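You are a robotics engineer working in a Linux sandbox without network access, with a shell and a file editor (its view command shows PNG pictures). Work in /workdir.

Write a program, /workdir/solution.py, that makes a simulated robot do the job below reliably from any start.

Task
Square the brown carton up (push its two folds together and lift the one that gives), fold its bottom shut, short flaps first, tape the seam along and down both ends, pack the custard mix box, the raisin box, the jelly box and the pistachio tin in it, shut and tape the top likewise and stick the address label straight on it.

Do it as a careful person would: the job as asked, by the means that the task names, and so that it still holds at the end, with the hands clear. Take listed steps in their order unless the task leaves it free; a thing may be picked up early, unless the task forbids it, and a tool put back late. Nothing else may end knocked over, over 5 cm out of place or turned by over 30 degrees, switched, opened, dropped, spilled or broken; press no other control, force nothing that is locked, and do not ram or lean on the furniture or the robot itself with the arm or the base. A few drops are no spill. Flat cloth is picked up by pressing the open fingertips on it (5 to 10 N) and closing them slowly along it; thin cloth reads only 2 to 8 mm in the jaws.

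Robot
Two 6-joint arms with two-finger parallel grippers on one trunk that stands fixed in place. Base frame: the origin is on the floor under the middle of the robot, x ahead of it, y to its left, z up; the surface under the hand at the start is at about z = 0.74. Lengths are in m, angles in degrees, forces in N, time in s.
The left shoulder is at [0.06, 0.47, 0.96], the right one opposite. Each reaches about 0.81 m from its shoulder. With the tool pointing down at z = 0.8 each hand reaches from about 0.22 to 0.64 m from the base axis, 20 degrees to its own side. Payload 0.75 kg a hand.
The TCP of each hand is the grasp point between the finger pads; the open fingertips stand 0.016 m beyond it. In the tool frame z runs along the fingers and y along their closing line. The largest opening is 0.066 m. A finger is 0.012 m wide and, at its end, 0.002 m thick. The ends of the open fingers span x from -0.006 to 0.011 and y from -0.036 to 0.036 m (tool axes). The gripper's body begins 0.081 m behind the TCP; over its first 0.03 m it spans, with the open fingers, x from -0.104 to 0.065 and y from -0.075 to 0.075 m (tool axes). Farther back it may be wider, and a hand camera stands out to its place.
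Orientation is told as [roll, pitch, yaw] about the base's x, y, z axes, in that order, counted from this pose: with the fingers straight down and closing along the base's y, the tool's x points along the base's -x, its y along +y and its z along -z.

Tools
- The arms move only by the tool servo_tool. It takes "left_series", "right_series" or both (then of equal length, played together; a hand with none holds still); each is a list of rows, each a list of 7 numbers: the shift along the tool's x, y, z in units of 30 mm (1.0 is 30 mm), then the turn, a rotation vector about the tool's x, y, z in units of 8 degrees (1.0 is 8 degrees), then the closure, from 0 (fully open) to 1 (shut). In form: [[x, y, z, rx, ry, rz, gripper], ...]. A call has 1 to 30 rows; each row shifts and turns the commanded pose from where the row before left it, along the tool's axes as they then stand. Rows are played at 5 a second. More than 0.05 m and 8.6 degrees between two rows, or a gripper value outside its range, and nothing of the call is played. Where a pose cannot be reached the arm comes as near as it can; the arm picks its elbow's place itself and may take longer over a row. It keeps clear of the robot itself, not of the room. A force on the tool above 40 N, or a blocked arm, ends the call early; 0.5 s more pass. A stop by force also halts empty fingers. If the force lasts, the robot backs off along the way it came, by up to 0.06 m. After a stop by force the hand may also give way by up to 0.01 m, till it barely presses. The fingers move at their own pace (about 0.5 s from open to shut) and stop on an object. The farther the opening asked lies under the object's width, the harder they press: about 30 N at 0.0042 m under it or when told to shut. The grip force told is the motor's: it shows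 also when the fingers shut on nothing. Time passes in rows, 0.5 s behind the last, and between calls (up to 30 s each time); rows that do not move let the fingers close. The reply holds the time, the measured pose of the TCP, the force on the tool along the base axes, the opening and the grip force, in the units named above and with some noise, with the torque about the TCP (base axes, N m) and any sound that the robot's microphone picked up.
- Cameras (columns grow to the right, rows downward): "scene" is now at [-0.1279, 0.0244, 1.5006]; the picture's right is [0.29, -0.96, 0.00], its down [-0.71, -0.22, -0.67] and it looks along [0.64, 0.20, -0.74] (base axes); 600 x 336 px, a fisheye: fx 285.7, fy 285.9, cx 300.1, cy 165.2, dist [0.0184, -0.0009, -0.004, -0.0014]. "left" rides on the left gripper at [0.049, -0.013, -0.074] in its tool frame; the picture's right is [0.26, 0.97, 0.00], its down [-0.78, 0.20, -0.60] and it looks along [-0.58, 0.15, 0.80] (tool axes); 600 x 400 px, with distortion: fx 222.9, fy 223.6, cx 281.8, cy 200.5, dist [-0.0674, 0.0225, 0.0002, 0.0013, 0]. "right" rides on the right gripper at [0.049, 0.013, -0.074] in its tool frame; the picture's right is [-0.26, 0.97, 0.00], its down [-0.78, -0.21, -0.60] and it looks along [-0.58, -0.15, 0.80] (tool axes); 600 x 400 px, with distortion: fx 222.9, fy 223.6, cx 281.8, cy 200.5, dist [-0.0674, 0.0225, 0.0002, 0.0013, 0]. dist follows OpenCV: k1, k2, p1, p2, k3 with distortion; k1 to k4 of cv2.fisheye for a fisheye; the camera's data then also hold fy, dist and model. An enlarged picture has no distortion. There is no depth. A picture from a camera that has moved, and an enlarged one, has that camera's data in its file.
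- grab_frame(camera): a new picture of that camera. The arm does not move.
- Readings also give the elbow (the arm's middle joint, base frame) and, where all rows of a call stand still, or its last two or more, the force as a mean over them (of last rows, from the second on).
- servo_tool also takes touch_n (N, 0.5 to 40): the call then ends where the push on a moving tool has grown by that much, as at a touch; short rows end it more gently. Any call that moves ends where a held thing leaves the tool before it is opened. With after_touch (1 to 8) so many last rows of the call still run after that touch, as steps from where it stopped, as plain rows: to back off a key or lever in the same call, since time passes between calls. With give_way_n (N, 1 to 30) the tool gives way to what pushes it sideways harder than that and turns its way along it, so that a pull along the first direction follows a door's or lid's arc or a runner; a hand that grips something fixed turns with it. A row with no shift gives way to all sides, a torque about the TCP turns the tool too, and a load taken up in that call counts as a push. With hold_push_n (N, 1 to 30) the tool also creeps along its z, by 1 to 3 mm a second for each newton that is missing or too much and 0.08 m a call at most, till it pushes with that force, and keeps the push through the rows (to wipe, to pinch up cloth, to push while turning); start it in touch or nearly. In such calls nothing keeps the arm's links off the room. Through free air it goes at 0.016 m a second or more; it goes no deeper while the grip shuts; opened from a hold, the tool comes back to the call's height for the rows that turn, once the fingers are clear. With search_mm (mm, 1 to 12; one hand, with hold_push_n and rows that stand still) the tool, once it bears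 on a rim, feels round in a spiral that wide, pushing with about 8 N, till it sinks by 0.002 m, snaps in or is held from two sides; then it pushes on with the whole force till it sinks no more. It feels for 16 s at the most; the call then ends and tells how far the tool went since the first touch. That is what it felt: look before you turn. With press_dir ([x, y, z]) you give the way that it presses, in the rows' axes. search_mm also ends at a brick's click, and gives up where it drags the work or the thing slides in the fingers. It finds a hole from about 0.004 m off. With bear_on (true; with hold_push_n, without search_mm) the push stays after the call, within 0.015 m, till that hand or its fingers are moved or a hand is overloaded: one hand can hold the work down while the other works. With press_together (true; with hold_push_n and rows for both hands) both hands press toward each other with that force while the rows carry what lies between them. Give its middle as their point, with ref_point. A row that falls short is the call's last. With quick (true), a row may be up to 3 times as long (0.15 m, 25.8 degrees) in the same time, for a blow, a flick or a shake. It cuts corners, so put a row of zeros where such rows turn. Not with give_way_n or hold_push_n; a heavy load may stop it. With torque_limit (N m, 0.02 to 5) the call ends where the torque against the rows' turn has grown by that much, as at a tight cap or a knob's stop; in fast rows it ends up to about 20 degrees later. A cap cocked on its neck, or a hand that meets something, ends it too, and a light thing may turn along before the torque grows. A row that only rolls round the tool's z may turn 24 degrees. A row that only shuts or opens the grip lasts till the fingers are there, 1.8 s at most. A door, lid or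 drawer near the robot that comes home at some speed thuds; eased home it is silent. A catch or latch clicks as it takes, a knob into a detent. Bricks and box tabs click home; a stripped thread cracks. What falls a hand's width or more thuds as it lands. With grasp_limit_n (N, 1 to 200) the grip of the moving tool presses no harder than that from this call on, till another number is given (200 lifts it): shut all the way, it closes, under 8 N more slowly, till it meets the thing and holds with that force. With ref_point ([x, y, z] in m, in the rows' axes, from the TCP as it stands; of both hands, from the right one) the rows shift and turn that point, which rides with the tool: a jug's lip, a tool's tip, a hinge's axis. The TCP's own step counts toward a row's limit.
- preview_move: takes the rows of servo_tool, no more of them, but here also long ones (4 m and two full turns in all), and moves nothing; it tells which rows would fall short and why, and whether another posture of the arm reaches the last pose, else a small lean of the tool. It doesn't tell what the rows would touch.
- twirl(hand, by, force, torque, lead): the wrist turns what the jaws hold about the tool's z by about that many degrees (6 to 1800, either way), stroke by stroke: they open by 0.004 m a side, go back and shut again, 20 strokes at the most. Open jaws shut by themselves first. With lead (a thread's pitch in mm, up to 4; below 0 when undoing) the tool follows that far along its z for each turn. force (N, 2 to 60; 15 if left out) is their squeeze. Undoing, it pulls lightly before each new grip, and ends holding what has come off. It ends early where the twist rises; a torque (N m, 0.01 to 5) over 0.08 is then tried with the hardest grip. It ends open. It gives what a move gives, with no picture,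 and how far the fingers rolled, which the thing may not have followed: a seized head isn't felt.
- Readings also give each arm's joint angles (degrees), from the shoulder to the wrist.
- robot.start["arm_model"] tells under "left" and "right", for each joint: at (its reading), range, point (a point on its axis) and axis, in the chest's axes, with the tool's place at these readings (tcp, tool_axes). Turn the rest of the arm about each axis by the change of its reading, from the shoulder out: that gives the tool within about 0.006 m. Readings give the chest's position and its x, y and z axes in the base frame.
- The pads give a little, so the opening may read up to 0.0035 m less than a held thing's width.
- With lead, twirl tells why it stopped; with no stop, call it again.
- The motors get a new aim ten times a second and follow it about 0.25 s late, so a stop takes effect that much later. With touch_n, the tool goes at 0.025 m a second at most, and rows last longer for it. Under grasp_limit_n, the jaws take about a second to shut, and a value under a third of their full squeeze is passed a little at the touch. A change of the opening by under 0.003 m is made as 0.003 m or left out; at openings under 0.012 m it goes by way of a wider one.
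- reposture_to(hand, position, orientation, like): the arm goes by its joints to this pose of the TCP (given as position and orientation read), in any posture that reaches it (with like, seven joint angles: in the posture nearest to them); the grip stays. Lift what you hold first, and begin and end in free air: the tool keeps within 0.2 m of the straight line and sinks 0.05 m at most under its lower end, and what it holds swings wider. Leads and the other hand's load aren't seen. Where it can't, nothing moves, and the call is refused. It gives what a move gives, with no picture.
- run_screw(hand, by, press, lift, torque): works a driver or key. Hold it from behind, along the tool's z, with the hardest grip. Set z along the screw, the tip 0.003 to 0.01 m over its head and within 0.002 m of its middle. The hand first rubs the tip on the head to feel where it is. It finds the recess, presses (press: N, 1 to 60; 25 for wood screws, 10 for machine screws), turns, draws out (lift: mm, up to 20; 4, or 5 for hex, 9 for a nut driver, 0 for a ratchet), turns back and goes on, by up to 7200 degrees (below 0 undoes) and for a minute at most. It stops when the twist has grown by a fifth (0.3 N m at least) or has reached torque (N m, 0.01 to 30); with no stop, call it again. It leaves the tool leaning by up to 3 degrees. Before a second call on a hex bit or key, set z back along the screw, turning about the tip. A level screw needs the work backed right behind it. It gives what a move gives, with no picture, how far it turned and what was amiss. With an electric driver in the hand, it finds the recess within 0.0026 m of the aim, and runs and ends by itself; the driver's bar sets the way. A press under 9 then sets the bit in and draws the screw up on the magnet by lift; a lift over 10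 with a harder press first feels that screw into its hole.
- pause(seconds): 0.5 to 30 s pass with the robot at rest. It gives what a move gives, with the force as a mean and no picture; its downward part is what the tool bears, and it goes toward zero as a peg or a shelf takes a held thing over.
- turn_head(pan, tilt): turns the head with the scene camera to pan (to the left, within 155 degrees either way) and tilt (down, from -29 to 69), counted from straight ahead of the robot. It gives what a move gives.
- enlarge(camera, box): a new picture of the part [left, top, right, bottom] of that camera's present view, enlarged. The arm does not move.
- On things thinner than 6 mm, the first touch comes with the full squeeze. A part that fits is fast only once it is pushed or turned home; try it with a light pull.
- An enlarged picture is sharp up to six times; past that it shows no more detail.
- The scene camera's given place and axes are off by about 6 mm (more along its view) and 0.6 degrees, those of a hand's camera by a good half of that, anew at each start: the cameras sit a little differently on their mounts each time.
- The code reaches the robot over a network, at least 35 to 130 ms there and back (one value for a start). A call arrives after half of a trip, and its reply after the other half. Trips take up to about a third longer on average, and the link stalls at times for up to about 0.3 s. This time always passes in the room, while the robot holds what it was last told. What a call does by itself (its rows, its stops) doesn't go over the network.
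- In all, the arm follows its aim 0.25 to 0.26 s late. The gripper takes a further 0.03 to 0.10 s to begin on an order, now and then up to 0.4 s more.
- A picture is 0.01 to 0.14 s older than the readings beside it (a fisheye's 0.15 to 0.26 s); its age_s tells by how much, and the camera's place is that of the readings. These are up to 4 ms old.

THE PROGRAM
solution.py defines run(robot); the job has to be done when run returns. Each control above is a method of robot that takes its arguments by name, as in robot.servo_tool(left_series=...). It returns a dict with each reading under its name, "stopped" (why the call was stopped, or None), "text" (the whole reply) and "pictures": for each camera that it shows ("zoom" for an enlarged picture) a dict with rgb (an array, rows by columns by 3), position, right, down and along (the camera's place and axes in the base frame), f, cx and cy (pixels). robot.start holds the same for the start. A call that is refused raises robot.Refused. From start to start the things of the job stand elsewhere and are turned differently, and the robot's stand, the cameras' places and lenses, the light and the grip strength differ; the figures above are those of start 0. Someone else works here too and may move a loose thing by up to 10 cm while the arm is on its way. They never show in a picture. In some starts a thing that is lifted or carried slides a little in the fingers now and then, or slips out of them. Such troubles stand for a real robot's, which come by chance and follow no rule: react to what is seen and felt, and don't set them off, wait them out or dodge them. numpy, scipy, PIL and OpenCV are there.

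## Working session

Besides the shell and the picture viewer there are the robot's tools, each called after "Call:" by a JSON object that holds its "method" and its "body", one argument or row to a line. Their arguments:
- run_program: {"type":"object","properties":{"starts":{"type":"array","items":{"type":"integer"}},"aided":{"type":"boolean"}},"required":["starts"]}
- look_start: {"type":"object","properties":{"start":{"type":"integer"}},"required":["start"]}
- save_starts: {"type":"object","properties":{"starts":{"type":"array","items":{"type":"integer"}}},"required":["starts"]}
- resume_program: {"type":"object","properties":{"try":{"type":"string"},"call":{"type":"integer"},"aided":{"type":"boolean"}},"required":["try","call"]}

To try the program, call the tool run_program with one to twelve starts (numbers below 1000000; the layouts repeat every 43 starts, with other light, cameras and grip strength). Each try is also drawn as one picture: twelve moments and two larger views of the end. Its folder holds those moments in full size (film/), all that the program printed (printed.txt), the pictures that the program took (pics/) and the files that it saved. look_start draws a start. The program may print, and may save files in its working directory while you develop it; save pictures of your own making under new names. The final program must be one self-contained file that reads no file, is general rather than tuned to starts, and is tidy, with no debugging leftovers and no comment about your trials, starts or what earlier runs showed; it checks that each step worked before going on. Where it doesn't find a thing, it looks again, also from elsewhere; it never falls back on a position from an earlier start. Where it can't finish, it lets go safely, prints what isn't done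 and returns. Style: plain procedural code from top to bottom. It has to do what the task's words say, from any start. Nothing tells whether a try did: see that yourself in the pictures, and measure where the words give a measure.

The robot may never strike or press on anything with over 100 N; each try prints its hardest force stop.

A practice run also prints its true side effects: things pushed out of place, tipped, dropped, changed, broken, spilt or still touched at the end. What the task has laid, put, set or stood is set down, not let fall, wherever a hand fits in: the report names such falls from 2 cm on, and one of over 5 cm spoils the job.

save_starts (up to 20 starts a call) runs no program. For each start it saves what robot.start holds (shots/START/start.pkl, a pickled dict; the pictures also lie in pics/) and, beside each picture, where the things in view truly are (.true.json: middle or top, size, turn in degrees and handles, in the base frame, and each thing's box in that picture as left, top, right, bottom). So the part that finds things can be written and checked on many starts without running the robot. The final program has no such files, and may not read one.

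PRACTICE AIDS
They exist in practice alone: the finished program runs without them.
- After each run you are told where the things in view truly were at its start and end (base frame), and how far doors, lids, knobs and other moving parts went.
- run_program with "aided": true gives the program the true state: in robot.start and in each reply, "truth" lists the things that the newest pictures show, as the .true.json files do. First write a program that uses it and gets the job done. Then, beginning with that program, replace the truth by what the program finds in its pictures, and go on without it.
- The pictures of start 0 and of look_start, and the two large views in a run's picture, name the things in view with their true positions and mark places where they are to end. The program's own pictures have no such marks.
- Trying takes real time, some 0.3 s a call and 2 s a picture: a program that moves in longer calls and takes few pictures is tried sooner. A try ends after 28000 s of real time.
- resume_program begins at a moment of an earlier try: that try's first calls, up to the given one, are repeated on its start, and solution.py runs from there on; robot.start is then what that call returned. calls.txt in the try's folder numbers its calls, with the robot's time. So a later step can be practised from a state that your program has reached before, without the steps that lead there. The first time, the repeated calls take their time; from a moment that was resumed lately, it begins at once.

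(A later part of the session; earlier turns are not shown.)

```bash
cd /workdir && ls && wc -l s/*.py && cat s/40_tape.py
```

```text
b.py
cal.py
clean.py
col.py
dbg.py
dl.py
dl.sh
dry.py
ed.py
gl.py
head.txt
hv.sh
keep
l.sh
last.sh
lastpics.sh
lastview.sh
lay.py
layouts.pkl
ll.sh
m.sh
mb.py
montage.py
old
ortho.py
pics
rd.py
rp.py
runs
s
s_101
s_113
shots
show.sh
sm.sh
solution.py
start0
sweep.py
t.py
t_cal.py
t_cal2.py
t_cal3.py
t_cal4.py
t_dim.py
t_s.py
tail.py
tapepics.py
tapestat.py
v
vz.py
wallstat.py
x
   423 s/10_base.py
   258 s/20_vision.py
   171 s/25_survey.py
    50 s/27_room.py
   461 s/30_carton.py
   348 s/40_tape.py
   170 s/50_pack.py
   117 s/60_label.py
   223 s/70_job.py
  2221 total
# ---------------------------------------------------------------- taping
# The gun's axes: x from the handle to the roller, z along the roll's axle.

ROLLER, GUN_GRIP = vec(0.1415, -0.0505, 0.003), vec(-0.04, -0.017, -0.019)
GUN_HAND, UPRIGHT_GUN, WALL_FORCES = leaning(-X, 4, X), 9, (5.3, 6.3, 7.3)
GUN_WAY, GUN_SPOT = vec(0.47, -0.47, TABLE + 0.3), vec(0.45, -0.55, TABLE)
GUN_OUTLINE = np.array([(x, y, z) for x, y in ((0.15, -0.06), (0.08, 0.04), (0.03, 0.062), (-0.153, -0.03))
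                        for z in (-0.029, 0.029)])


def held_gun(numbers):
    """The gun's middle and axes in the tool's axes, from how it has turned and slid in the fingers."""
    axes = GUN_HAND.T @ Rotation.from_rotvec(np.radians(numbers[:3])).as_matrix()
    return -axes @ (GUN_GRIP + numbers[3:]), axes


def gun_grip(place, side='plate'):
    """The hand at the handle's neck; on a gun that lies on its hub, at the handle's end and the other way round."""
    offset, turn = (vec(-0.122, 0.017, -0.023), 180) if 'hub' in side else (GUN_GRIP, 0)
    tips = vec(place[0], place[1], TABLE + 0.029) + rot(Z, place[2]) @ offset
    for skew in (0, 3, -3, 6, -6, 9, -9, 12, -12):
        hand = rot(Z, place[2] + turn + skew) @ GUN_HAND
        postures = [solve('right', (tips + Z * up, hand)) for up in (0, 0.1, 0.2)]
        if all(allowed(q) and abs(q[5] - postures[0][5]) < 90 and abs(q[5]) < 167 for q in postures):
            return tips, hand
    raise RuntimeError('the tape gun lies out of reach')


def on_gun_way(tips, axes, up=0.0):
    """The pose half way between the gun's place and the carton, with the wrist rolled as at the gun's place."""
    return GUN_WAY + Z * up, rot(Z, -heading(tips - shoulder('right'))) @ axes


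def grip_gun(place):
    """Takes the handle in a light grip and raises it a little. Gives the pose in which it was gripped."""
    arms['right']['grip'] = 0.0
    for _ in range(6):
        tips, axes = gun_grip(place, state['gun_side'])
        swing(right=(tips + Z * 0.11, axes), wait=3)
        near = sight('right', lying_gun, place, (0.01, 0.01, 5), 0.06, place[2] + np.arange(-30, 31, 6))
        if near is None:
            park('right')
            place = find_thing('tape gun', place)
            continue
        place, before = near, tips
        tips, axes = gun_grip(place, state['gun_side'])
        if np.linalg.norm(tips - before) > 0.02 or abs(solve('right', (tips, axes))[5] - arms['right']['joints'][5]) > 30:
            continue
        move(right=(tips + Z * 0.05, axes), speed=0.015)
        settle('right')
        if lies_at([grab('right')], lying_gun(place)) and approach('right', (tips, axes)):
            jaws(right=1, grasp_limit_n=14)
            brief(f'gun {read_gap("right")} {state["reply"]["right_finger_force"]}')
            if 0.016 < read_gap('right') < 0.028:
                state.setdefault('gun_home', place)
                state['places'].pop('tape gun', None)
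                hold_gun(vec(0, 80, 0, -0.07, 0, 0.015) if 'hub' in state['gun_side'] else vec(0, 47, 0, 0, 0, 0))
                move(right=(tips + Z * 0.02, axes), speed=0.005)
                return tips, axes
            jaws(right=0)
        move(right=shifted('right', Z * 0.08), speed=0.015)
    raise RuntimeError('the tape gun cannot be picked up')


def take_gun():
    """Lifts the gun in a light grip, so that its nose sinks till the handle lies against the hand."""
    tips, axes = grip_gun(state['places']['tape gun'])
    move(right=(tips + Z * 0.155, axes), speed=0.015)
    jaws(right=1, grasp_limit_n=200)
    brief(f'gun {read_gap("right")} {state["reply"]["right_finger_force"]}')
    move(right=[(tips + Z * 0.2, axes), on_gun_way(tips, axes)], speed=0.02)


def hold_gun(numbers):
    middle, axes = held_gun(numbers)
    state['gun'] = numbers
    arms['right'].update(holds='tape gun', point=middle + axes @ ROLLER, load=middle + GUN_OUTLINE @ axes.T)


def gun_in_hand(numbers, hub=False):
    (tips, hand), (middle, axes) = read_pose('right'), held_gun(numbers)
    return gun_shape(tips + hand @ middle, hand @ axes, hub)


def measure_gun(pictures, guesses, spread):
    """Notes how the gun sits in the fingers, from the guess that comes to fit the pictures best."""
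    hold_gun(max((measure(pictures, gun_in_hand, guess, spread) for guess in guesses), key=lambda found: found[2])[0])
    for p in pictures: seen(p, gun_in_hand, state['gun'], 0, 0)


def gun_sits_well(play=0.0):
    """Follows with the hand's camera how the gun gives way in the fingers; a tilt within the play is left to right itself."""
    picture = dict(grab('right'), dark=-1)
    numbers, share, count = fit(lambda numbers: [(picture, gun_in_hand(numbers, hub)) for hub in (False, True)],
                                state['gun'], (2, 4, 4, 0.001, 0.0005, 0.001), (0.014, 0.008, 0.005, 0.003))
    brief('', state.update(share=share))
    numbers[1] += np.clip(state['gun'][1] - numbers[1], -play, play)
    hold_gun(numbers)
    return (share > 0.35 and count > 40 and 24 < numbers[1] < 60 and np.linalg.norm(numbers[3:]) < 0.016
            and 0.019 < read_gap('right') < 0.027)


def gun_at(box, u, z, lean):
    """The hand's pose with the roller over the seam and the handle leaning along it."""
    down = -Z * cos(lean) - box['along'] * sin(lean)
    axle = np.cross(Z, box['along'])
    axes = np.column_stack([down, np.cross(axle, down), axle]) @ held_gun(state['gun'] * (0, 1, 0, 0, 0, 0))[1].T
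    return in_reach('right', box_point(box, u, 0, z), axes, arms['right']['point'], 0.592)


def roller_place(box):
    """Where the roller is: along the seam, across it and over the rim."""
    tips, axes = read_pose('right')
    offset = tips + axes @ arms['right']['point'] - box_point(box, 0, 0, 0)
    return vec(offset @ box['along'], offset @ np.cross(box['along'], Z), offset[2])


def roll(box, u, z, lean, push=np.zeros(3), speed=0.006):
    """Leads the roller there and gives the sounds that were heard. What the arm misses by is made up for next time."""
    state['heard'] = ''
    tips, axes = gun_at(box, u, z, lean)
    move(right=(tips + state['steer'], axes), speed=speed, free=False, push={'right': push})
    miss = box_point(box, *roller_place(box)) - box_point(box, u, 0, z)
    miss = miss - push * (push @ miss) / max(push @ push, 1e-6)
    state['steer'] = np.clip(state['steer'] - 0.6 * miss, -0.015, 0.015)
    well = gun_sits_well(1.5 * (push[2] < 0))
    gun_note(f'{u:.3f} {z:.3f} L{lean:.0f} F{np.linalg.norm(push):.1f} {state["heard"]} {ints(roller_place(box)*1000)} g{read_gap("right")*1000:.1f} n={ints(state["gun"]*(1,1,1,1e3,1e3,1e3))} s={state["share"]:.1f} st={ints(box_axes(box)@state["steer"]*1000)}')
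    if not well:
        raise RuntimeError('the tape gun has slipped in the fingers')
    return state['heard']


def lay_along(box, *places):
    """Rolls over the top from place to place. Where no tape comes off the roll, it goes back and presses harder."""
    for start, end in zip(places, places[1:]):
        for force in (11, 15, 19):
            if force > 11 or abs(roller_place(box)[1]) > 0.0055:
                for u in roller_place(box)[0], start:
                    roll(box, u, 0.024, UPRIGHT_GUN)
                roll(box, start, 0.016, UPRIGHT_GUN, -Z * force)
            if 'rip' in roll(box, end, 0.016, UPRIGHT_GUN, -Z * force):
                break
        else:
            raise RuntimeError('the tape does not stick to the seam')


def hold_corner(box):
    """The left hand makes way for the gun and presses on the far left corner instead."""
    way = rot(Z, -47) @ box['along']

    def corner(z, out=0.0):
        return box_point(box, 0.06, 0.06, z) + way * out, leaning(way, 62, way)

    back_off('left', 0.018)
    arms['left']['grip'] = 0.8
    move(left=[corner(0.03, 0.03), corner(0.015)], speed=0.015)
    move(left=corner(0.004), speed=0.005, free=False, push={'left': -Z * 12})


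def back_off(hand, distance):
    """Takes the load off the fingertips and draws them back."""
    move(**{hand: arms[hand]['aim']}, free=False)
    move(**{hand: shifted(hand, unit(Z * 0.5 - arms[hand]['aim'][1][:, 2]) * distance)}, speed=0.006, free=False)


def press_wall(box, end, z, lean, force):
    """Presses the roller on an end wall, less hard as the gun twists in the fingers."""
    eased = 4.4 if lean > 60 else 3.1
    force = np.interp(abs(state['gun'][2]), (6.5, 8.5, 13, 16), (force, eased, eased, eased - 0.8))
    return roll(box, 0.122 * end, z, lean, -box['along'] * end * force, 0.004)


def hover(box, u, z, lean):
    """Brings the roller to that place beside the carton, and makes sure that it has got there."""
    for _ in range(4):
        roll(box, u, z, lean, speed=0.01)
        if np.linalg.norm(roller_place(box) - (u, 0, z)) < 0.004:
            return


def tape_right_end(box):
    """Lays the tape up the right wall, over the edge and along the top as far as the left hand allows."""
    swing(right=gun_at(box, -0.21, 0.03, -20), turn=8, wait=3)
    measure_gun([close_up(grab('scene'), gun_in_hand(state['gun'])), grab('right')],
                [state['gun'] + vec(0, more, 0, 0, 0, 0) for more in (-10, 0, 10)], (2, 8, 2, 0.006, 0.001, 0.004))
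    if not gun_sits_well():
        raise RuntimeError('the tape gun does not sit right in the hand')
    gun_note('hang')
    state['steer'] = np.zeros(3)
    for force in WALL_FORCES:
        move(right=gun_at(box, -0.15, -0.04, -55), speed=0.02)
        hover(box, -0.128, -0.04, -55)
        for z in (-0.038, -0.04, -0.032):
            press_wall(box, -1, z, -55, force)
        heard = ''.join(press_wall(box, -1, z, -55, force) for z in (-0.022, -0.012, -0.003))
        roll(box, -0.126, 0.004, -50)
        roll(box, -0.118, 0.024, -25, speed=0.01)
        hover(box, -0.1, 0.025, UPRIGHT_GUN)
        heard += roll(box, -0.1, 0.016, UPRIGHT_GUN, -Z * 11)
        if 'rip' in heard and 'snap' not in heard:
            return lay_along(box, -0.1, -0.065, -0.03)
        move(right=[gun_at(box, -0.1, 0.035, 0), gun_at(box, -0.16, 0.03, -25)], speed=0.015)
    raise RuntimeError('the tape does not stick to the right end')


def tape_left_end(box):
    """Lays the tape along the rest of the top, over the edge and down the left wall, and cuts it there."""
    lay_along(box, -0.03, 0.005, 0.04, 0.075)
    for force in WALL_FORCES:
        roll(box, 0.098, 0.016, UPRIGHT_GUN, -Z * 11)
        roll(box, 0.1, 0.024, UPRIGHT_GUN)
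        roll(box, 0.122, 0.018, 45, speed=0.01)
        hover(box, 0.129, -0.002, 69)
        heard = [press_wall(box, 1, z, 69, force) for z in (-0.002, -0.004, -0.013, -0.022)]
        if 'rip' in ''.join(heard[2:]) and 'snap' not in ''.join(heard):
            break
        move(right=[gun_at(box, 0.145, -0.022, 69), gun_at(box, 0.14, 0.03, 45)], speed=0.015)
        hover(box, 0.07, 0.026, UPRIGHT_GUN)
        roll(box, 0.07, 0.016, UPRIGHT_GUN, -Z * 11)
    else:
        raise RuntimeError('the tape does not stick to the left end')
    for again, aside in enumerate((0, 0.009, -0.009, 0)):
        seam = dict(box, centre=box['centre'] + np.cross(box['along'], Z) * aside)
        if again:
            hover(seam, 0.129, -0.031, 69)
        if any('rip' in press_wall(seam, 1, z, 69, force + 0.4 * again) for z in (-0.031, -0.04)):
            break
    for lean in (56, 46, 41, 36, 31, 26):
        if press_wall(seam, 1, -0.041, lean, force).endswith('snap'):
            break
    else:
        raise RuntimeError('the tape is not cut')
    state['strips'].append(box['rim'])
    state['fresh_tape'] = True
    move(right=gun_at(box, 0.145, -0.04, 42), speed=0.006, free=False)
    move(right=[gun_at(box, 0.16, 0.04, 25), gun_at(box, 0.1, 0.1, 0), gun_at(box, -0.2, 0.1, -10)], speed=0.02)


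def put_gun_back():
    """Sets the gun's nose on the table and lowers the handle; if it has slipped, the head sees first how it hangs."""
    tips, axes = gun_grip(state['gun_home'])
    forward = unit(axes[:, 0] * vec(1, 1, 0))
    nose = vec(*(tips + forward * 0.19)[:2], TABLE)

    def lowered(angle, up=0.0):
        arm = tips + forward * state['gun'][3] + Z * max(state['gun'][5] - 0.004, 0) - nose
        return in_reach('right', nose + rot(np.cross(Z, forward), angle) @ arm + Z * up, axes, reach=0.6)

    swing(right=on_gun_way(tips, axes, 0.05), turn=8, wait=3)
    if not gun_sits_well():
        measure_gun([enlarge(grab('scene'), GUN_WAY, 0.2)],
                    [vec(0, turn, 0, slide, 0, 0) for turn in range(25, 96, 10) for slide in np.arange(0.01, -0.1, -0.015)],
                    (5, 6, 8, 0.008, 0.002, 0.005))
    gun_note(f'lay down n={ints(state["gun"]*(1,1,1,1e3,1e3,1e3))} s={state["share"]:.1f}')
    steepest = min(state['gun'][1] + 4, 85)
    move(right=lowered(steepest, 0.035))
    move(right=[lowered(angle) for angle in np.linspace(steepest, 0, 8)], speed=0.01, free=False)
    release('right')
    move(right=shifted('right', Z * 0.13), wait=3)
    state['gun_side'] = 'plate'
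    place = sight('right', lying_gun, state['gun_home'], (0.01, 0.01, 5), 0.06, state['gun_home'][2] + TURNS, 0.5)
    if place is None or not is_home(place):
        raise RuntimeError('the tape gun has not come to lie in its place')
    state['places']['tape gun'] = place


def is_home(place):
    return np.linalg.norm((place - state['gun_home'])[:2]) < 0.035 and abs(wrap(place[2] - state['gun_home'][2])) < 20


def find_fallen_gun():
    """Notes on which side the gun lies, and gives its place. The right hand looks, as the carton may hide it from the head."""
    def seen_on(side, near, reach):
        state['gun_side'] = side
        return *match('right', lying_gun, near, (0.01, 0.01, 5), reach, range(0, 360, 10)), side

    arms['right']['grip'] = 0.0
    for place in vec(0.48, -0.5, 0), vec(0.36, -0.56, 0), vec(0.62, -0.56, 0), vec(0.52, -0.38, 0):
        for reach in (0.24, 0.07):
            view = looking_at('right', vec(place[0], place[1] - 0.03, TABLE + 0.04), unit(Z * 3 - X - Y), 0.34, -Y)
            swing(right=in_reach('right', *view), wait=3)
            place, share, state['gun_side'] = max((seen_on(side, place, reach) for side in GUN_SIDES), key=lambda found: found[1])
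        if share > 0.45:
            return place
    raise RuntimeError('the tape gun is not to be seen')


def stroke(start, shift):
    """Presses the right hand's shut fingertips on a point and draws them along."""
    def tips(point, up=0.0):
        return in_reach('right', point + Z * up, leaning(unit(shift), 18, -X))

    arms['right']['grip'] = 1.0
    swing(right=tips(start, 0.13))
    move(right=tips(start, 0.015), speed=0.015)
    settle('right')
    move(right=tips(start), speed=0.008, free=False, push={'right': -Z * 11})
    move(right=tips(start + shift), speed=0.008, free=False, push={'right': unit(shift) * 5 - Z * 11})
    move(right=tips(start + shift, 0.1), speed=0.015)


def right_fallen_gun():
    """Where the gun has slipped out, topples it, drags it clear and turns it over till it lies ready on its plate."""
    for _ in range(8):
        if 'tape gun' in state['places']:
            return
        place = find_fallen_gun()
        print('FALLEN', CALL[0], state['gun_side'], np.round(place, 3), gun_truth())
        (middle, along), reel = frame_at(place), lying_gun(place)[0][1]
        top = vec(*reel.mean(0)[:2], reel[:, 2].max())
        astray, across = GUN_SPOT - middle + along * 0.04, np.cross(along, Z)
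        if 'roll' in state['gun_side']:
            way = across * np.sign(astray @ across + 0.06)
            stroke(top + way * 0.008, way * 0.08)
        elif np.linalg.norm(astray) > 0.08 and not is_home(place):
            stroke(top, unit(astray) * min(np.linalg.norm(astray), 0.16))
        elif 'hub' in state['gun_side']:
            axes = grip_gun(place)[1] @ rot(Y, -25)    # Leaning so, the hand will swing the hanging gun past the plumb line.
            move(right=in_reach('right', middle + Z * 0.32, axes), speed=0.015)
            jaws(right=1, grasp_limit_n=200)
            print('   hangs', gun_truth())
            put_gun_back()
        else:
            state['places']['tape gun'] = place
        park('right')
    raise RuntimeError('the tape gun cannot be righted')


def covered(picture, points, across):
    """Whether tape, which is deeper in colour than the card beside it, lies on both sides of these points."""
    beside, on = (np.array([sample(picture['saturation'], project(picture, points + across * v)) for v in (-far, far)])
                  for far in (0.055, 0.006))
    print('  tape', np.round(np.nanmedian(beside), 2), np.round(on.min(0), 1))
    return (on > 1.18 * np.nanmedian(beside)).mean() > 0.85


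def is_taped(box, depth):
    """Looks along the seam and down the left end with the head, and down the right end with the right hand."""
    across = np.cross(box['along'], Z)
    seam = np.linspace(box_point(box, -0.1, 0, SHUT), box_point(box, 0.1, 0, SHUT), 14)
    left, right = (np.linspace(box_point(box, u, 0, -0.004), box_point(box, u, 0, -depth), 6) for u in (0.108, -0.108))
    picture = close_up(grab('scene'), box['shape'])
    arms['right']['grip'] = 0.0
    view = looking_at('right', right[0] - Z * 0.074, unit(Z * 1.3 - box['along']), 0.3, box['along'])
    swing(right=in_reach('right', *view), wait=3)
    seen_from_right = grab('right')
    park('right')
    return covered(picture, seam, across) & covered(picture, left, across) & covered(seen_from_right, right, across)
```

```bash
cd /workdir && cat s/70_job.py && cat s/20_vision.py && cat gl.py
```

```text
# ---------------------------------------------------------------- the job

BENCH, TIPPING = vec(0.375, -0.21, 122), vec(0.295, -0.17, 94)
AJAR = (80, 80, 72, 72)


def bring_to(goal):
    """Finds the carton and, unless it stands there, takes it to the goal."""
    for _ in range(4):
        box = find_again()
        if not box['lying'] and (np.abs(wrap(box['place'] - goal)) < (0.018, 0.018, 6)).all():
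            brief('stands ' + fl(box))
            return box
        expect(goal, box['rim'], box['flaps'])
        if box['open']:
            stand_up(box, goal)
        else:
            slide(box, goal)
        park(*HANDS)
    raise RuntimeError('the carton cannot be brought into place')


def find_tube(near):
    """Place of the carton and the angle by which it has risen."""
    spread, headings = (0.01, 0.01, 5, 10), near[2] + TURNS
    guess = max((match('scene', flat_shape, vec(*near[:3], angle), spread, 0.15, headings) for angle in range(2, 100, 18)),
                key=lambda found: found[1])[0]
    return find('carton', flat_shape, guess, spread, least=0.55)


def open_carton():
    place = find_tube(state['places']['carton']) if state['tried_folds'] else vec(0, 0, 0, 0)
    if place[3] < 8:
        place = lay_ready()
    state['places']['carton'], state['tried_folds'] = place[:3], True
    middle, along = frame_at(place)
    if len(place) == 3 or place[3] < 78:
        square_up(place)
        park(*HANDS)
        middle = middle - along * fold_travel(place)
    rim = middle + along * 0.075 - np.cross(along, Z) * WALL / 2
    if abs(find_carton((vec(*rim[:2], heading(along)), BOTTOM_UP, (0, 0, 0, 0), True))['shear']) > 14:
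        raise RuntimeError('the carton has not stayed square')
    brief('lying ' + fl('bottom'))


def shut_flaps():
    """Folds the flaps, and leaves the left hand holding them down."""
    box = bring_to(BENCH)
    if box['open']:
        fold_short_flaps(box)
        expect(box['place'], box['rim'], (55, 55, 0, 0))
        expect(box['place'], box['rim'], AJAR)
        fold_long_flaps(box)
    else:
        arms['right']['grip'] = 0.0
        swing(right=over_seam(box, FLAP + 0.005), wait=3)
    take_over_seam(box)
    park('right')
    box = find_carton((box['place'], box['rim'], (), False))
    expect(box['place'], box['rim'], AJAR)
    return box


def shut_and_tape():
    right_fallen_gun()
    if not state['fresh_tape']:
        box = shut_flaps()
        take_gun()
        tape_right_end(box)
        hold_corner(box)
        tape_left_end(box)
        put_gun_back()
        back_off('left', 0.05)
        release('left')
    elif not is_home(state['places']['tape gun']):
        take_gun()
        put_gun_back()
    park(*HANDS)
    box = find_carton((state['box']['place'], state['box']['rim'], (), False))
    state['fresh_tape'] = False
    if not is_taped(box, 0.044 if state['strips'].count(box['rim']) < 2 else 0.028):
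        raise RuntimeError('the tape leaves part of the seam bare')
    brief('sealed ' + fl(state['box']))


def turn_over():
    if not find_again()['lying']:
        box = bring_to(off_edge(TIPPING))
        rim = box['centre'] + np.cross(box['along'], Z) * 0.105
        expect(vec(*rim[:2], box['place'][2]), UPRIGHT, lying=True)
        tip_over(box)
        park(*HANDS)
        if not find_again()['lying']:
            raise RuntimeError('the carton has not tipped over')
    brief('tipped ' + fl('top'))


def make_ready_for_packing():
    box = bring_to(BENCH)
    spread_flaps(box)
    park(*HANDS)
    if find_carton((box['place'], UPRIGHT, (-5, 0, -20, -27), False))['flaps'][2:].max() > -8:
        raise RuntimeError('the long flaps do not stay open')


def fetch_label():
    """Takes the label, with the carton drawn nearer where the feeder stands behind it."""
    place = find('label', label_shape, vec(0.53, 0.05, 0), reach=0.35)
    end, along = frame_at(place)
    bring_to(BENCH if (end - along * 0.12)[1] > -0.03 else off_edge(TIPPING))
    take_label(place)


def label_carton():
    hand, skew = state['label']
    if arms[hand]['holds']:
        stick_label(find_again(), hand, skew)
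    check_label(find_again())
    print(lab())


def put_board_back():
    if state['board'] is None:
        return
    home = state['board'][0]
    bring_to(vec(0.34, max(home[1] - 0.228, -0.29), 94))
    for _ in range(4):
        place = state['board'][1] = find_board(state['board'][1], 0.05)
        if place[1] < home[1] + 0.03:
            return
        state['board'][1] = shove('left', place, BOARD_SIZE, place[1] - home[1] - 0.01, 0.004)
    raise RuntimeError('the board does not go back to its place')


def let_go(hand):
    """Sets down what the hand holds, but for the label, or notes where it was lost, and draws the hand back."""
    aim_at_reading(hand)
    holds, (x, y, z) = arms[hand]['holds'], arms[hand]['aim'][0]
    if holds in (*GOODS, 'tape gun'):
        jaws(**{hand: 1})
    if holds == 'label':
        move(**{hand: shifted(hand, Z * 0.05)}, speed=0.01)
    elif holds == 'tape gun' and read_gap(hand) > 0.008:
        move(right=shifted(hand, Z * max(0.01, GUN_WAY[2] + 0.05 - z)), speed=0.015)
        put_gun_back()
    elif holds in GOODS:
        move(**{hand: shifted(hand, Z * max(0.01, TABLE + (0.24 if y < -0.08 else 0.1) - z))}, speed=0.015)
        if read_gap(hand) > 0.012:
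            hand_over(hand, holds)
        else:
            release(hand)
            state['goods'][holds] = vec(x, y, 0, TABLE)
            state['dropped'].add(holds)
    else:
        release(hand, min(arms[hand]['grip'], 0.65))
        back_off(hand, 0.03)
        move(**{hand: shifted(hand, Z * 0.02)})


def attempt(name, step, *details):
    """Does a step, and tells whether it got through without trouble."""
    try:
        step(*details)
        return True
    except (RuntimeError, state['robot'].Refused) as trouble:
        print(f'TROUBLE [{CALL[0]}] {name}: {trouble}', where())
        return False


def put_down_here(hand):
    """Lowers what the hand still holds till it meets something, and lets go of it."""
    aim_at_reading(hand)
    approach(hand, shifted(hand, Z * (TABLE + 0.015 - arms[hand]['aim'][0][2])))
    place, holds = read_pose(hand)[0], arms[hand]['holds']
    release(hand)
    if holds in GOODS:
        state['goods'][holds] = vec(*place[:2], 0, TABLE)
        state['dropped'].add(holds)
    move(**{hand: shifted(hand, Z * 0.06)}, speed=0.015)


def recover():
    """Frees both hands and moves them aside; tells whether that worked."""
    for hand in HANDS[::-1]:
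        if not any(attempt(f'draw the {hand} hand back', let_go, hand) for _ in range(3)) and arms[hand]['holds']:
            attempt(f'empty the {hand} hand', put_down_here, hand)
    if any(arms[hand]['holds'] not in (None, 'label') for hand in HANDS):
        return False
    if any(attempt('move the arms aside', park, *HANDS) for _ in range(2)):
        for hand in HANDS:
            attempt(f'steady the {hand} arm', reposture, hand, arms[hand]['joints'])
    return True


def achieve(name, step, *details):
    """Does a step, and begins it anew where it goes wrong."""
    for _ in range(6):
        if attempt(name, step, *details):
            return True
        if not recover():
            break
    return False


STEPS = [('find the things', survey), ('make room', make_room), ('square the carton up', open_carton),
         ('shut and tape the bottom', shut_and_tape), ('turn the carton over', turn_over),
         ('stand the carton open', make_ready_for_packing), *[('pack the ' + name, pack, name) for name in GOODS],
         ('shut and tape the top', shut_and_tape), ('take the label', fetch_label), ('stick the label on', label_carton),
         ('leave the board in its place', put_board_back)]


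def run(robot):
    wake_up(robot)
    for number, step in enumerate(STEPS):
        if not achieve(*step):
            for hand in HANDS:
                if arms[hand]['holds']:
                    attempt(f'empty the {hand} hand', put_down_here, hand)
            attempt('move the arms aside', park, *HANDS)
            print('Not done:', '; '.join(name for name, *_ in STEPS[number:]))
            return
    print('Done: the carton is packed, taped and labelled.')
# ---------------------------------------------------------------- seeing
# A shape is a list of (colour, corners) pairs, each a convex solid.

HUES = {'brown': (67, 13, 0.24), 'yellow': (82, 9, 0.6), 'red': (36, 12, 0.45), 'orange': (67, 12, 0.62),
        'green': (150, 32, 0.16), 'purple': (-31, 35, 0.14)}
TURNS = np.arange(-42, 43, 6)


def in_view(picture, points):
    height, width = picture['rgb'].shape[:2]
    pixels = project(picture, points)
    offset = points - picture['position']
    ahead = offset @ picture['along'] > 0.25 * np.linalg.norm(offset, axis=-1)
    return pixels, ahead & (pixels > 0).all(-1) & (pixels < (width - 1, height - 1)).all(-1)


def sample(image, pixels):
    flat = pixels.reshape(-1, 2)
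    return ndimage.map_coordinates(image, [flat[:, 1], flat[:, 0]], order=1, cval=np.nan).reshape(pixels.shape[:-1])


def table_colour(picture):
    grid = np.stack(np.meshgrid(np.arange(0.22, 0.62, 0.01), np.arange(-0.55, 0.45, 0.01), [TABLE]), -1).reshape(-1, 3)
    pixels, seen = in_view(picture, grid)
    if seen.sum() < 40:
        return vec(215, 182, 146)
    colours = picture['rgb'][pixels[seen, 1].astype(int), pixels[seen, 0].astype(int)].astype(float)
    return np.median(colours[colours.min(1) >= 0.8 * np.percentile(colours.min(1), 95)], 0)


def develop(picture, white=None):
    """Adds hue, saturation and brightness, all counted from the colour of the table."""
    picture = dict(picture, white=table_colour(picture) if white is None else white)
    light = cv2.GaussianBlur(picture['rgb'].astype(np.float32), (0, 0), 0.7) / picture['white'].astype(np.float32)
    red, green, blue = np.moveaxis(np.log(light + 0.04), -1, 0)
    a, b = (red - green) / 2 ** 0.5, (red + green - 2 * blue) / 6 ** 0.5
    picture.update(hue=np.degrees(np.arctan2(b, a)), saturation=np.hypot(a, b), value=light.max(-1), pale=light.min(-1))
    return picture


def likeness(picture, colour):
    """How much each pixel looks like that colour, 0 to 1."""
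    if colour == 'white':
        return np.clip(picture['pale'] / 0.3 - 1, 0, 1) * np.clip(2 - picture['saturation'] / 0.11, 0, 1)
    if colour == 'edge':
        slope = ndimage.gaussian_gradient_magnitude(np.log(picture['value'] + 0.03), 1.2)
        return np.clip(slope / 0.012 - 0.25, 0, 1) * np.clip(2 - ndimage.maximum_filter(picture['saturation'], 7) / 0.15, 0, 1)
    if colour not in picture:
        hue, spread, strength = HUES[colour]
        picture[colour] = (np.clip(2 - np.abs(wrap(picture['hue'] - hue)) / spread * 1.2, 0, 1)
                           * np.clip(picture['saturation'] / strength * 1.3 - 0.55, 0, 1)
                           * np.clip(picture['value'] / 0.06 - 1, 0, 1))
        if colour == 'brown':
            picture[colour] *= np.clip((0.75 - picture['saturation']) / 0.1, 0, 1)
    return picture[colour]


def block(middle, along, size):
    """Corners of an upright block with its top's middle at that point."""
    return np.array([middle + along * size[0] * a + np.cross(along, Z) * size[1] * b - Z * size[2] * c
                     for a in (-0.5, 0.5) for b in (-0.5, 0.5) for c in (0, 1)])


def drum(middle, axis, radius, length):
    """Corners of a cylinder that reaches from that point against its axis."""
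    spoke = unit(np.cross(axis, vec(0.6, 0.7, 0.4))) * radius
    ring = np.array([middle + spoke * cos(a) + np.cross(axis, spoke) * sin(a) for a in range(0, 360, 15)])
    return np.vstack([ring, ring - axis * length])


def contour(picture, shape, spacing):
    """Points along the shape's outline, as (solid, corner, next corner, share), with their outward normals."""
    hulls, found, normals = [], [], []
    for _, corners in shape:
        offset = corners - picture['position']
        flat = np.stack([offset @ picture['right'], offset @ picture['down']], -1)
        flat = (flat / np.maximum(offset @ picture['along'], 0.01)[:, None] * picture['f']).astype(np.float32)
        hulls.append((flat, cv2.convexHull(flat, returnPoints=False)[:, 0]))
    for number, (flat, order) in enumerate(hulls):
        corners = shape[number][1]
        for i, j in zip(order, np.roll(order, -1)):
            count = min(40, max(1, int(np.linalg.norm(flat[j] - flat[i]) / spacing)))
            shares = (np.arange(count) + 0.5) / count
            points = corners[i] + shares[:, None] * (corners[j] - corners[i])
            pixels, seen = in_view(picture, points)
            way = project(picture, points + (corners[j] - corners[i]) * 0.01) - pixels
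            normal = way[:, ::-1] * (1, -1) / (np.linalg.norm(way, axis=1, keepdims=True) + 1e-9)
            depths = (corners[[i, j]] - picture['position']) @ picture['along']
            for share, out, inside in zip(shares, normal, seen):
                k = share * depths[1] / (depths[0] + share * (depths[1] - depths[0]))
                spot = tuple(map(float, flat[i] + k * (flat[j] - flat[i]) + out * 2))
                if inside and not any(cv2.pointPolygonTest(other[hull], spot, False) > 0
                                      for n, (other, hull) in enumerate(hulls) if n != number):
                    found.append((number, i, j, share))
                    normals.append(out)
    return found, np.array(normals).reshape(-1, 2)


def contour_points(shape, found):
    first = np.cumsum([0] + [len(corners) for _, corners in shape])
    corners = np.vstack([corners for _, corners in shape])
    number, i, j = np.array(found)[:, :3].astype(int).T
    share = np.array(found)[:, 3:]
    return corners[first[number] + i] * (1 - share) + corners[first[number] + j] * share


def match_edges(picture, shape, reach):
    """For each point of the outline, the nearby pixel where the shape's colour ends."""
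    depth = np.linalg.norm(shape[0][1].mean(0) - picture['position'])
    found, normals = contour(picture, shape, max(2.5, 0.004 * picture['f'] / depth))
    if not found:
        return [], normals, normals, 0
    points = contour_points(shape, found)
    pixels = project(picture, points)
    scale = picture['f'] / np.linalg.norm(points - picture['position'], axis=1)
    reach = np.maximum(2.0, reach * scale)
    steps = np.arange(-np.ceil(reach.max()) - 4, np.ceil(reach.max()) + 4.1, 0.5)
    lines = pixels[:, None] + normals[:, None] * steps[:, None]
    profiles = np.zeros(lines.shape[:2])
    for number, (colour, _) in enumerate(shape):
        mine = np.array([entry[0] == number for entry in found])
        profiles[mine] = sample(likeness(picture, colour), lines[mine])
    fall = -ndimage.gaussian_filter1d(profiles, 2.4, order=1, mode='nearest') * 6
    score = np.nan_to_num(fall) * (np.abs(steps) <= reach[:, None]) * (1 - 0.3 * np.abs(steps) / reach[:, None])
    best = np.clip(score.argmax(1), 1, len(steps) - 8)
    rows = np.arange(len(found))
    before, peak, after = (np.nan_to_num(fall[rows, best + k]) for k in (-1, 0, 1))
    offset = steps[best] + 0.25 * np.clip((after - before) / np.maximum(2 * peak - before - after, 1e-6), -1, 1)
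    dark = picture.get('dark', 0.3)    # What is darker is taken for a robot arm in front of the shape.
    lit = sample(picture['value'], lines[rows, best + 7]) > dark
    hidden = ~(sample(picture['value'], pixels + normals * 3) > dark)
    if shape[0][0] == 'white':
        lit, hidden = True, ~(sample(picture['value'], pixels - normals * 3) > dark)
    good = (peak > 0.35) & lit
    return ([entry for entry, keep in zip(found, good) if keep], (normals / np.hypot(0.8, 0.0011 * scale)[:, None])[good],
            (pixels + normals * offset[:, None])[good], int((good | ~hidden).sum()))


def fit(scene, guess, spread, reaches=(0.02, 0.012, 0.006, 0.004)):
    """Moves the numbers of a scene, a function that gives (picture, shape) pairs, till the outlines fit.

    Gives the numbers, and the share and the count of the outline's visible points that lie on an edge.
    """
    guess, spread = np.array(guess, float), np.array(spread, float)
    numbers, close, visible = guess, 0, 1
    for reach in reaches:
        matches = [match_edges(picture, shape, reach) for picture, shape in scene(numbers)]

        def misses(values):
            return np.concatenate([np.zeros(0)] + [
                ((project(picture, contour_points(shape, found)) - targets) * normals).sum(1)
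                for (picture, shape), (found, normals, targets, _) in zip(scene(values), matches) if found])

        now = misses(numbers)
        slopes = np.column_stack([(misses(numbers + step * 0.01) - now) / 0.01 for step in np.diag(spread)])
        for _ in range(5):
            weights = 0.3 / (1 + (now / (reach * 200)) ** 2)
            step = np.linalg.solve(slopes.T @ (slopes * weights[:, None]) + np.eye(len(guess)),
                                   slopes.T @ (now * weights) + (numbers - guess) / spread)
            numbers = numbers - step * spread
            now = misses(numbers)
        close, visible = int((np.abs(now) < 1.5).sum()), max(1, sum(match[3] for match in matches))
    return numbers, close / visible, close


def search(picture, shape_at, middle, reach, headings):
    """The places within reach where the shape's colours fill its outline best, one for each heading, best first."""
    eye, found = picture['position'], []
    corners = np.vstack([corners for _, corners in shape_at(vec(*middle[:2], headings[0]))])
    level, size = corners[:, 2].mean(), np.linalg.norm(corners[:, :2] - middle[:2], axis=1).max() * 1.7
    cell = max(size / 45, reach / 120)
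    half, span = int(size / cell), int(reach / cell)
    marks = np.arange(-half - span, half + span + 1) * cell
    grid = np.stack(np.meshgrid(middle[0] + marks, middle[1] + marks, [level], indexing='ij'), -1)[:, :, 0]
    pixels, seen = in_view(picture, grid)
    farthest = 0.8 if shape_at(vec(*middle[:2], 0))[0][0] == 'orange' else 0.65    # The printed sheet shows cartons and labels.
    within = (np.linalg.norm(grid[..., :2] - middle[:2], axis=-1) < reach) & (grid[..., 0] > 0.19) & (grid[..., 0] < farthest)
    plans = {}
    for angle in headings:
        masks, scores = {}, 0
        for colour, corners in shape_at(vec(*middle[:2], angle)):
            cast = eye[:2] + (corners - eye)[:, :2] * (level - eye[2]) / (corners[:, 2:] - eye[2])
            cells = np.round((cast - middle[:2])[:, ::-1] / cell + half).astype(np.int32)
            cv2.fillConvexPoly(masks.setdefault(colour, np.zeros((2 * half + 1,) * 2, np.float32)), cv2.convexHull(cells), 1)
        for colour, mask in masks.items():
            if colour not in plans:
                plans[colour] = (np.nan_to_num(sample(likeness(picture, colour), pixels)) * seen).astype(np.float32)
            ring = cv2.dilate(mask, np.ones((9, 9))) - np.max(list(masks.values()), 0)
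            ring = np.maximum(ring, 0)
            scores = scores + cv2.filter2D(plans[colour], -1, mask / mask.sum() - 0.7 * ring / ring.sum()) / len(masks)
        best = np.unravel_index(np.where(within, scores, -1).argmax(), scores.shape)
        found.append((scores[best], vec(*grid[best][:2], angle)))
    return sorted(found, key=lambda entry: -entry[0])


def spot(picture, shape_at, middle, reach, headings):
    """Where the shape roughly is in this picture, or None."""
    for _ in range(2):
        score, middle = search(picture, shape_at, middle, reach, headings)[0]
        reach = min(reach, 0.05)
    return middle if score > 0.15 else None


def close_up(picture, shape):
    corners = np.vstack([corners for _, corners in shape])
    middle = (corners.min(0) + corners.max(0)) / 2
    return enlarge(picture, middle, np.linalg.norm(corners - middle, axis=1).max() + 0.03)


def measure(pictures, shape_at, guess, spread, reaches=(0.014, 0.008, 0.005, 0.003)):
    return fit(lambda numbers: [(picture, shape_at(numbers)) for picture in pictures], guess, spread, reaches)


def match(camera, shape_at, guess, spread, reach, headings):
    """The numbers of a shape, which begin with its place, from one new picture, and how well they fit."""
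    picture = grab(camera)
    place = spot(picture, lambda place: shape_at(np.append(place, guess[3:])), guess, reach, headings)
    if place is None:
        return guess, 0
    guess = np.append(place, guess[3:])
    if camera == 'scene':
        picture = close_up(picture, shape_at(guess))
    numbers, share, count = measure([picture], shape_at, guess, spread)
    seen(picture, shape_at, numbers, share, count)
    return numbers, share * (count > 10)


def sight(camera, shape_at, guess, spread, reach, headings, least=0.4):
    """As `match`, but only the numbers, and None if the shape isn't seen well."""
    numbers, share = match(camera, shape_at, guess, spread, reach, headings)
    return numbers if share > least else None


def find(what, shape_at, guess, spread=(0.01, 0.01, 5), reach=0.13, headings=None, least=0.4):
    """Looks with the head; if that fails, again with the arms aside, and then with a hand's camera."""
    headings = guess[2] + TURNS if headings is None else headings
    numbers = sight('scene', shape_at, guess, spread, reach, headings, least)
    if numbers is None:
        park(*[hand for hand in HANDS if not arms[hand]['holds']])
        numbers = sight('scene', shape_at, guess, spread, reach + 0.08, headings, least)
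    for hand in HANDS[::1 if guess[1] > 0 else -1]:
        if numbers is None and not arms[hand]['holds']:
            point = vec(guess[0], guess[1], TABLE + 0.05)
            view = looking_at(hand, point, unit(shoulder(hand) - point + Z * 0.9), 0.4, point - shoulder(hand))
            if allowed(solve(hand, view)):
                swing(**{hand: view}, wait=3)
                numbers = sight(hand, shape_at, guess, spread, reach, headings, least + 0.2)
                park(hand)
    if numbers is None:
        raise RuntimeError(f'the {what} is not to be seen')
    return numbers


def looking_at(hand, point, back, distance, side):
    """The pose whose camera looks at a point from the direction `back`, with the camera's side towards `side`."""
    camera, view = vec(0.049, -0.013 * SIDE[hand], -0.074 - TIP), vec(-0.58, 0.15 * SIDE[hand], 0.8)
    axes = tool_axes(-back, side) @ tool_axes(view, X).T
    return point + unit(back) * distance - axes @ camera, axes
import sys,pickle,glob,json,cv2,numpy as np
sys.path.insert(0,'/workdir'); import b
exec(b.sources())
def seen(*a): pass
def load_pic(f):
    d=json.load(open(f[:-4]+'.json')); d['rgb']=cv2.imread(f)[...,::-1].copy()
    for k in('position','right','down','along'): d[k]=np.array(d[k])
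    return d
def pairs(run):
    d=b.load(run)[-1]; state.update(d[4]); whole=None; out=[]
    for f in sorted(glob.glob(b.rundir(run)+'/pics/*.png')):
        if f.endswith('scene.png'): whole=received(load_pic(f),'scene')
        elif f.endswith('zoom.png') and whole is not None: out.append((f,whole,received(load_pic(f),'scene',whole)))
    return out
```

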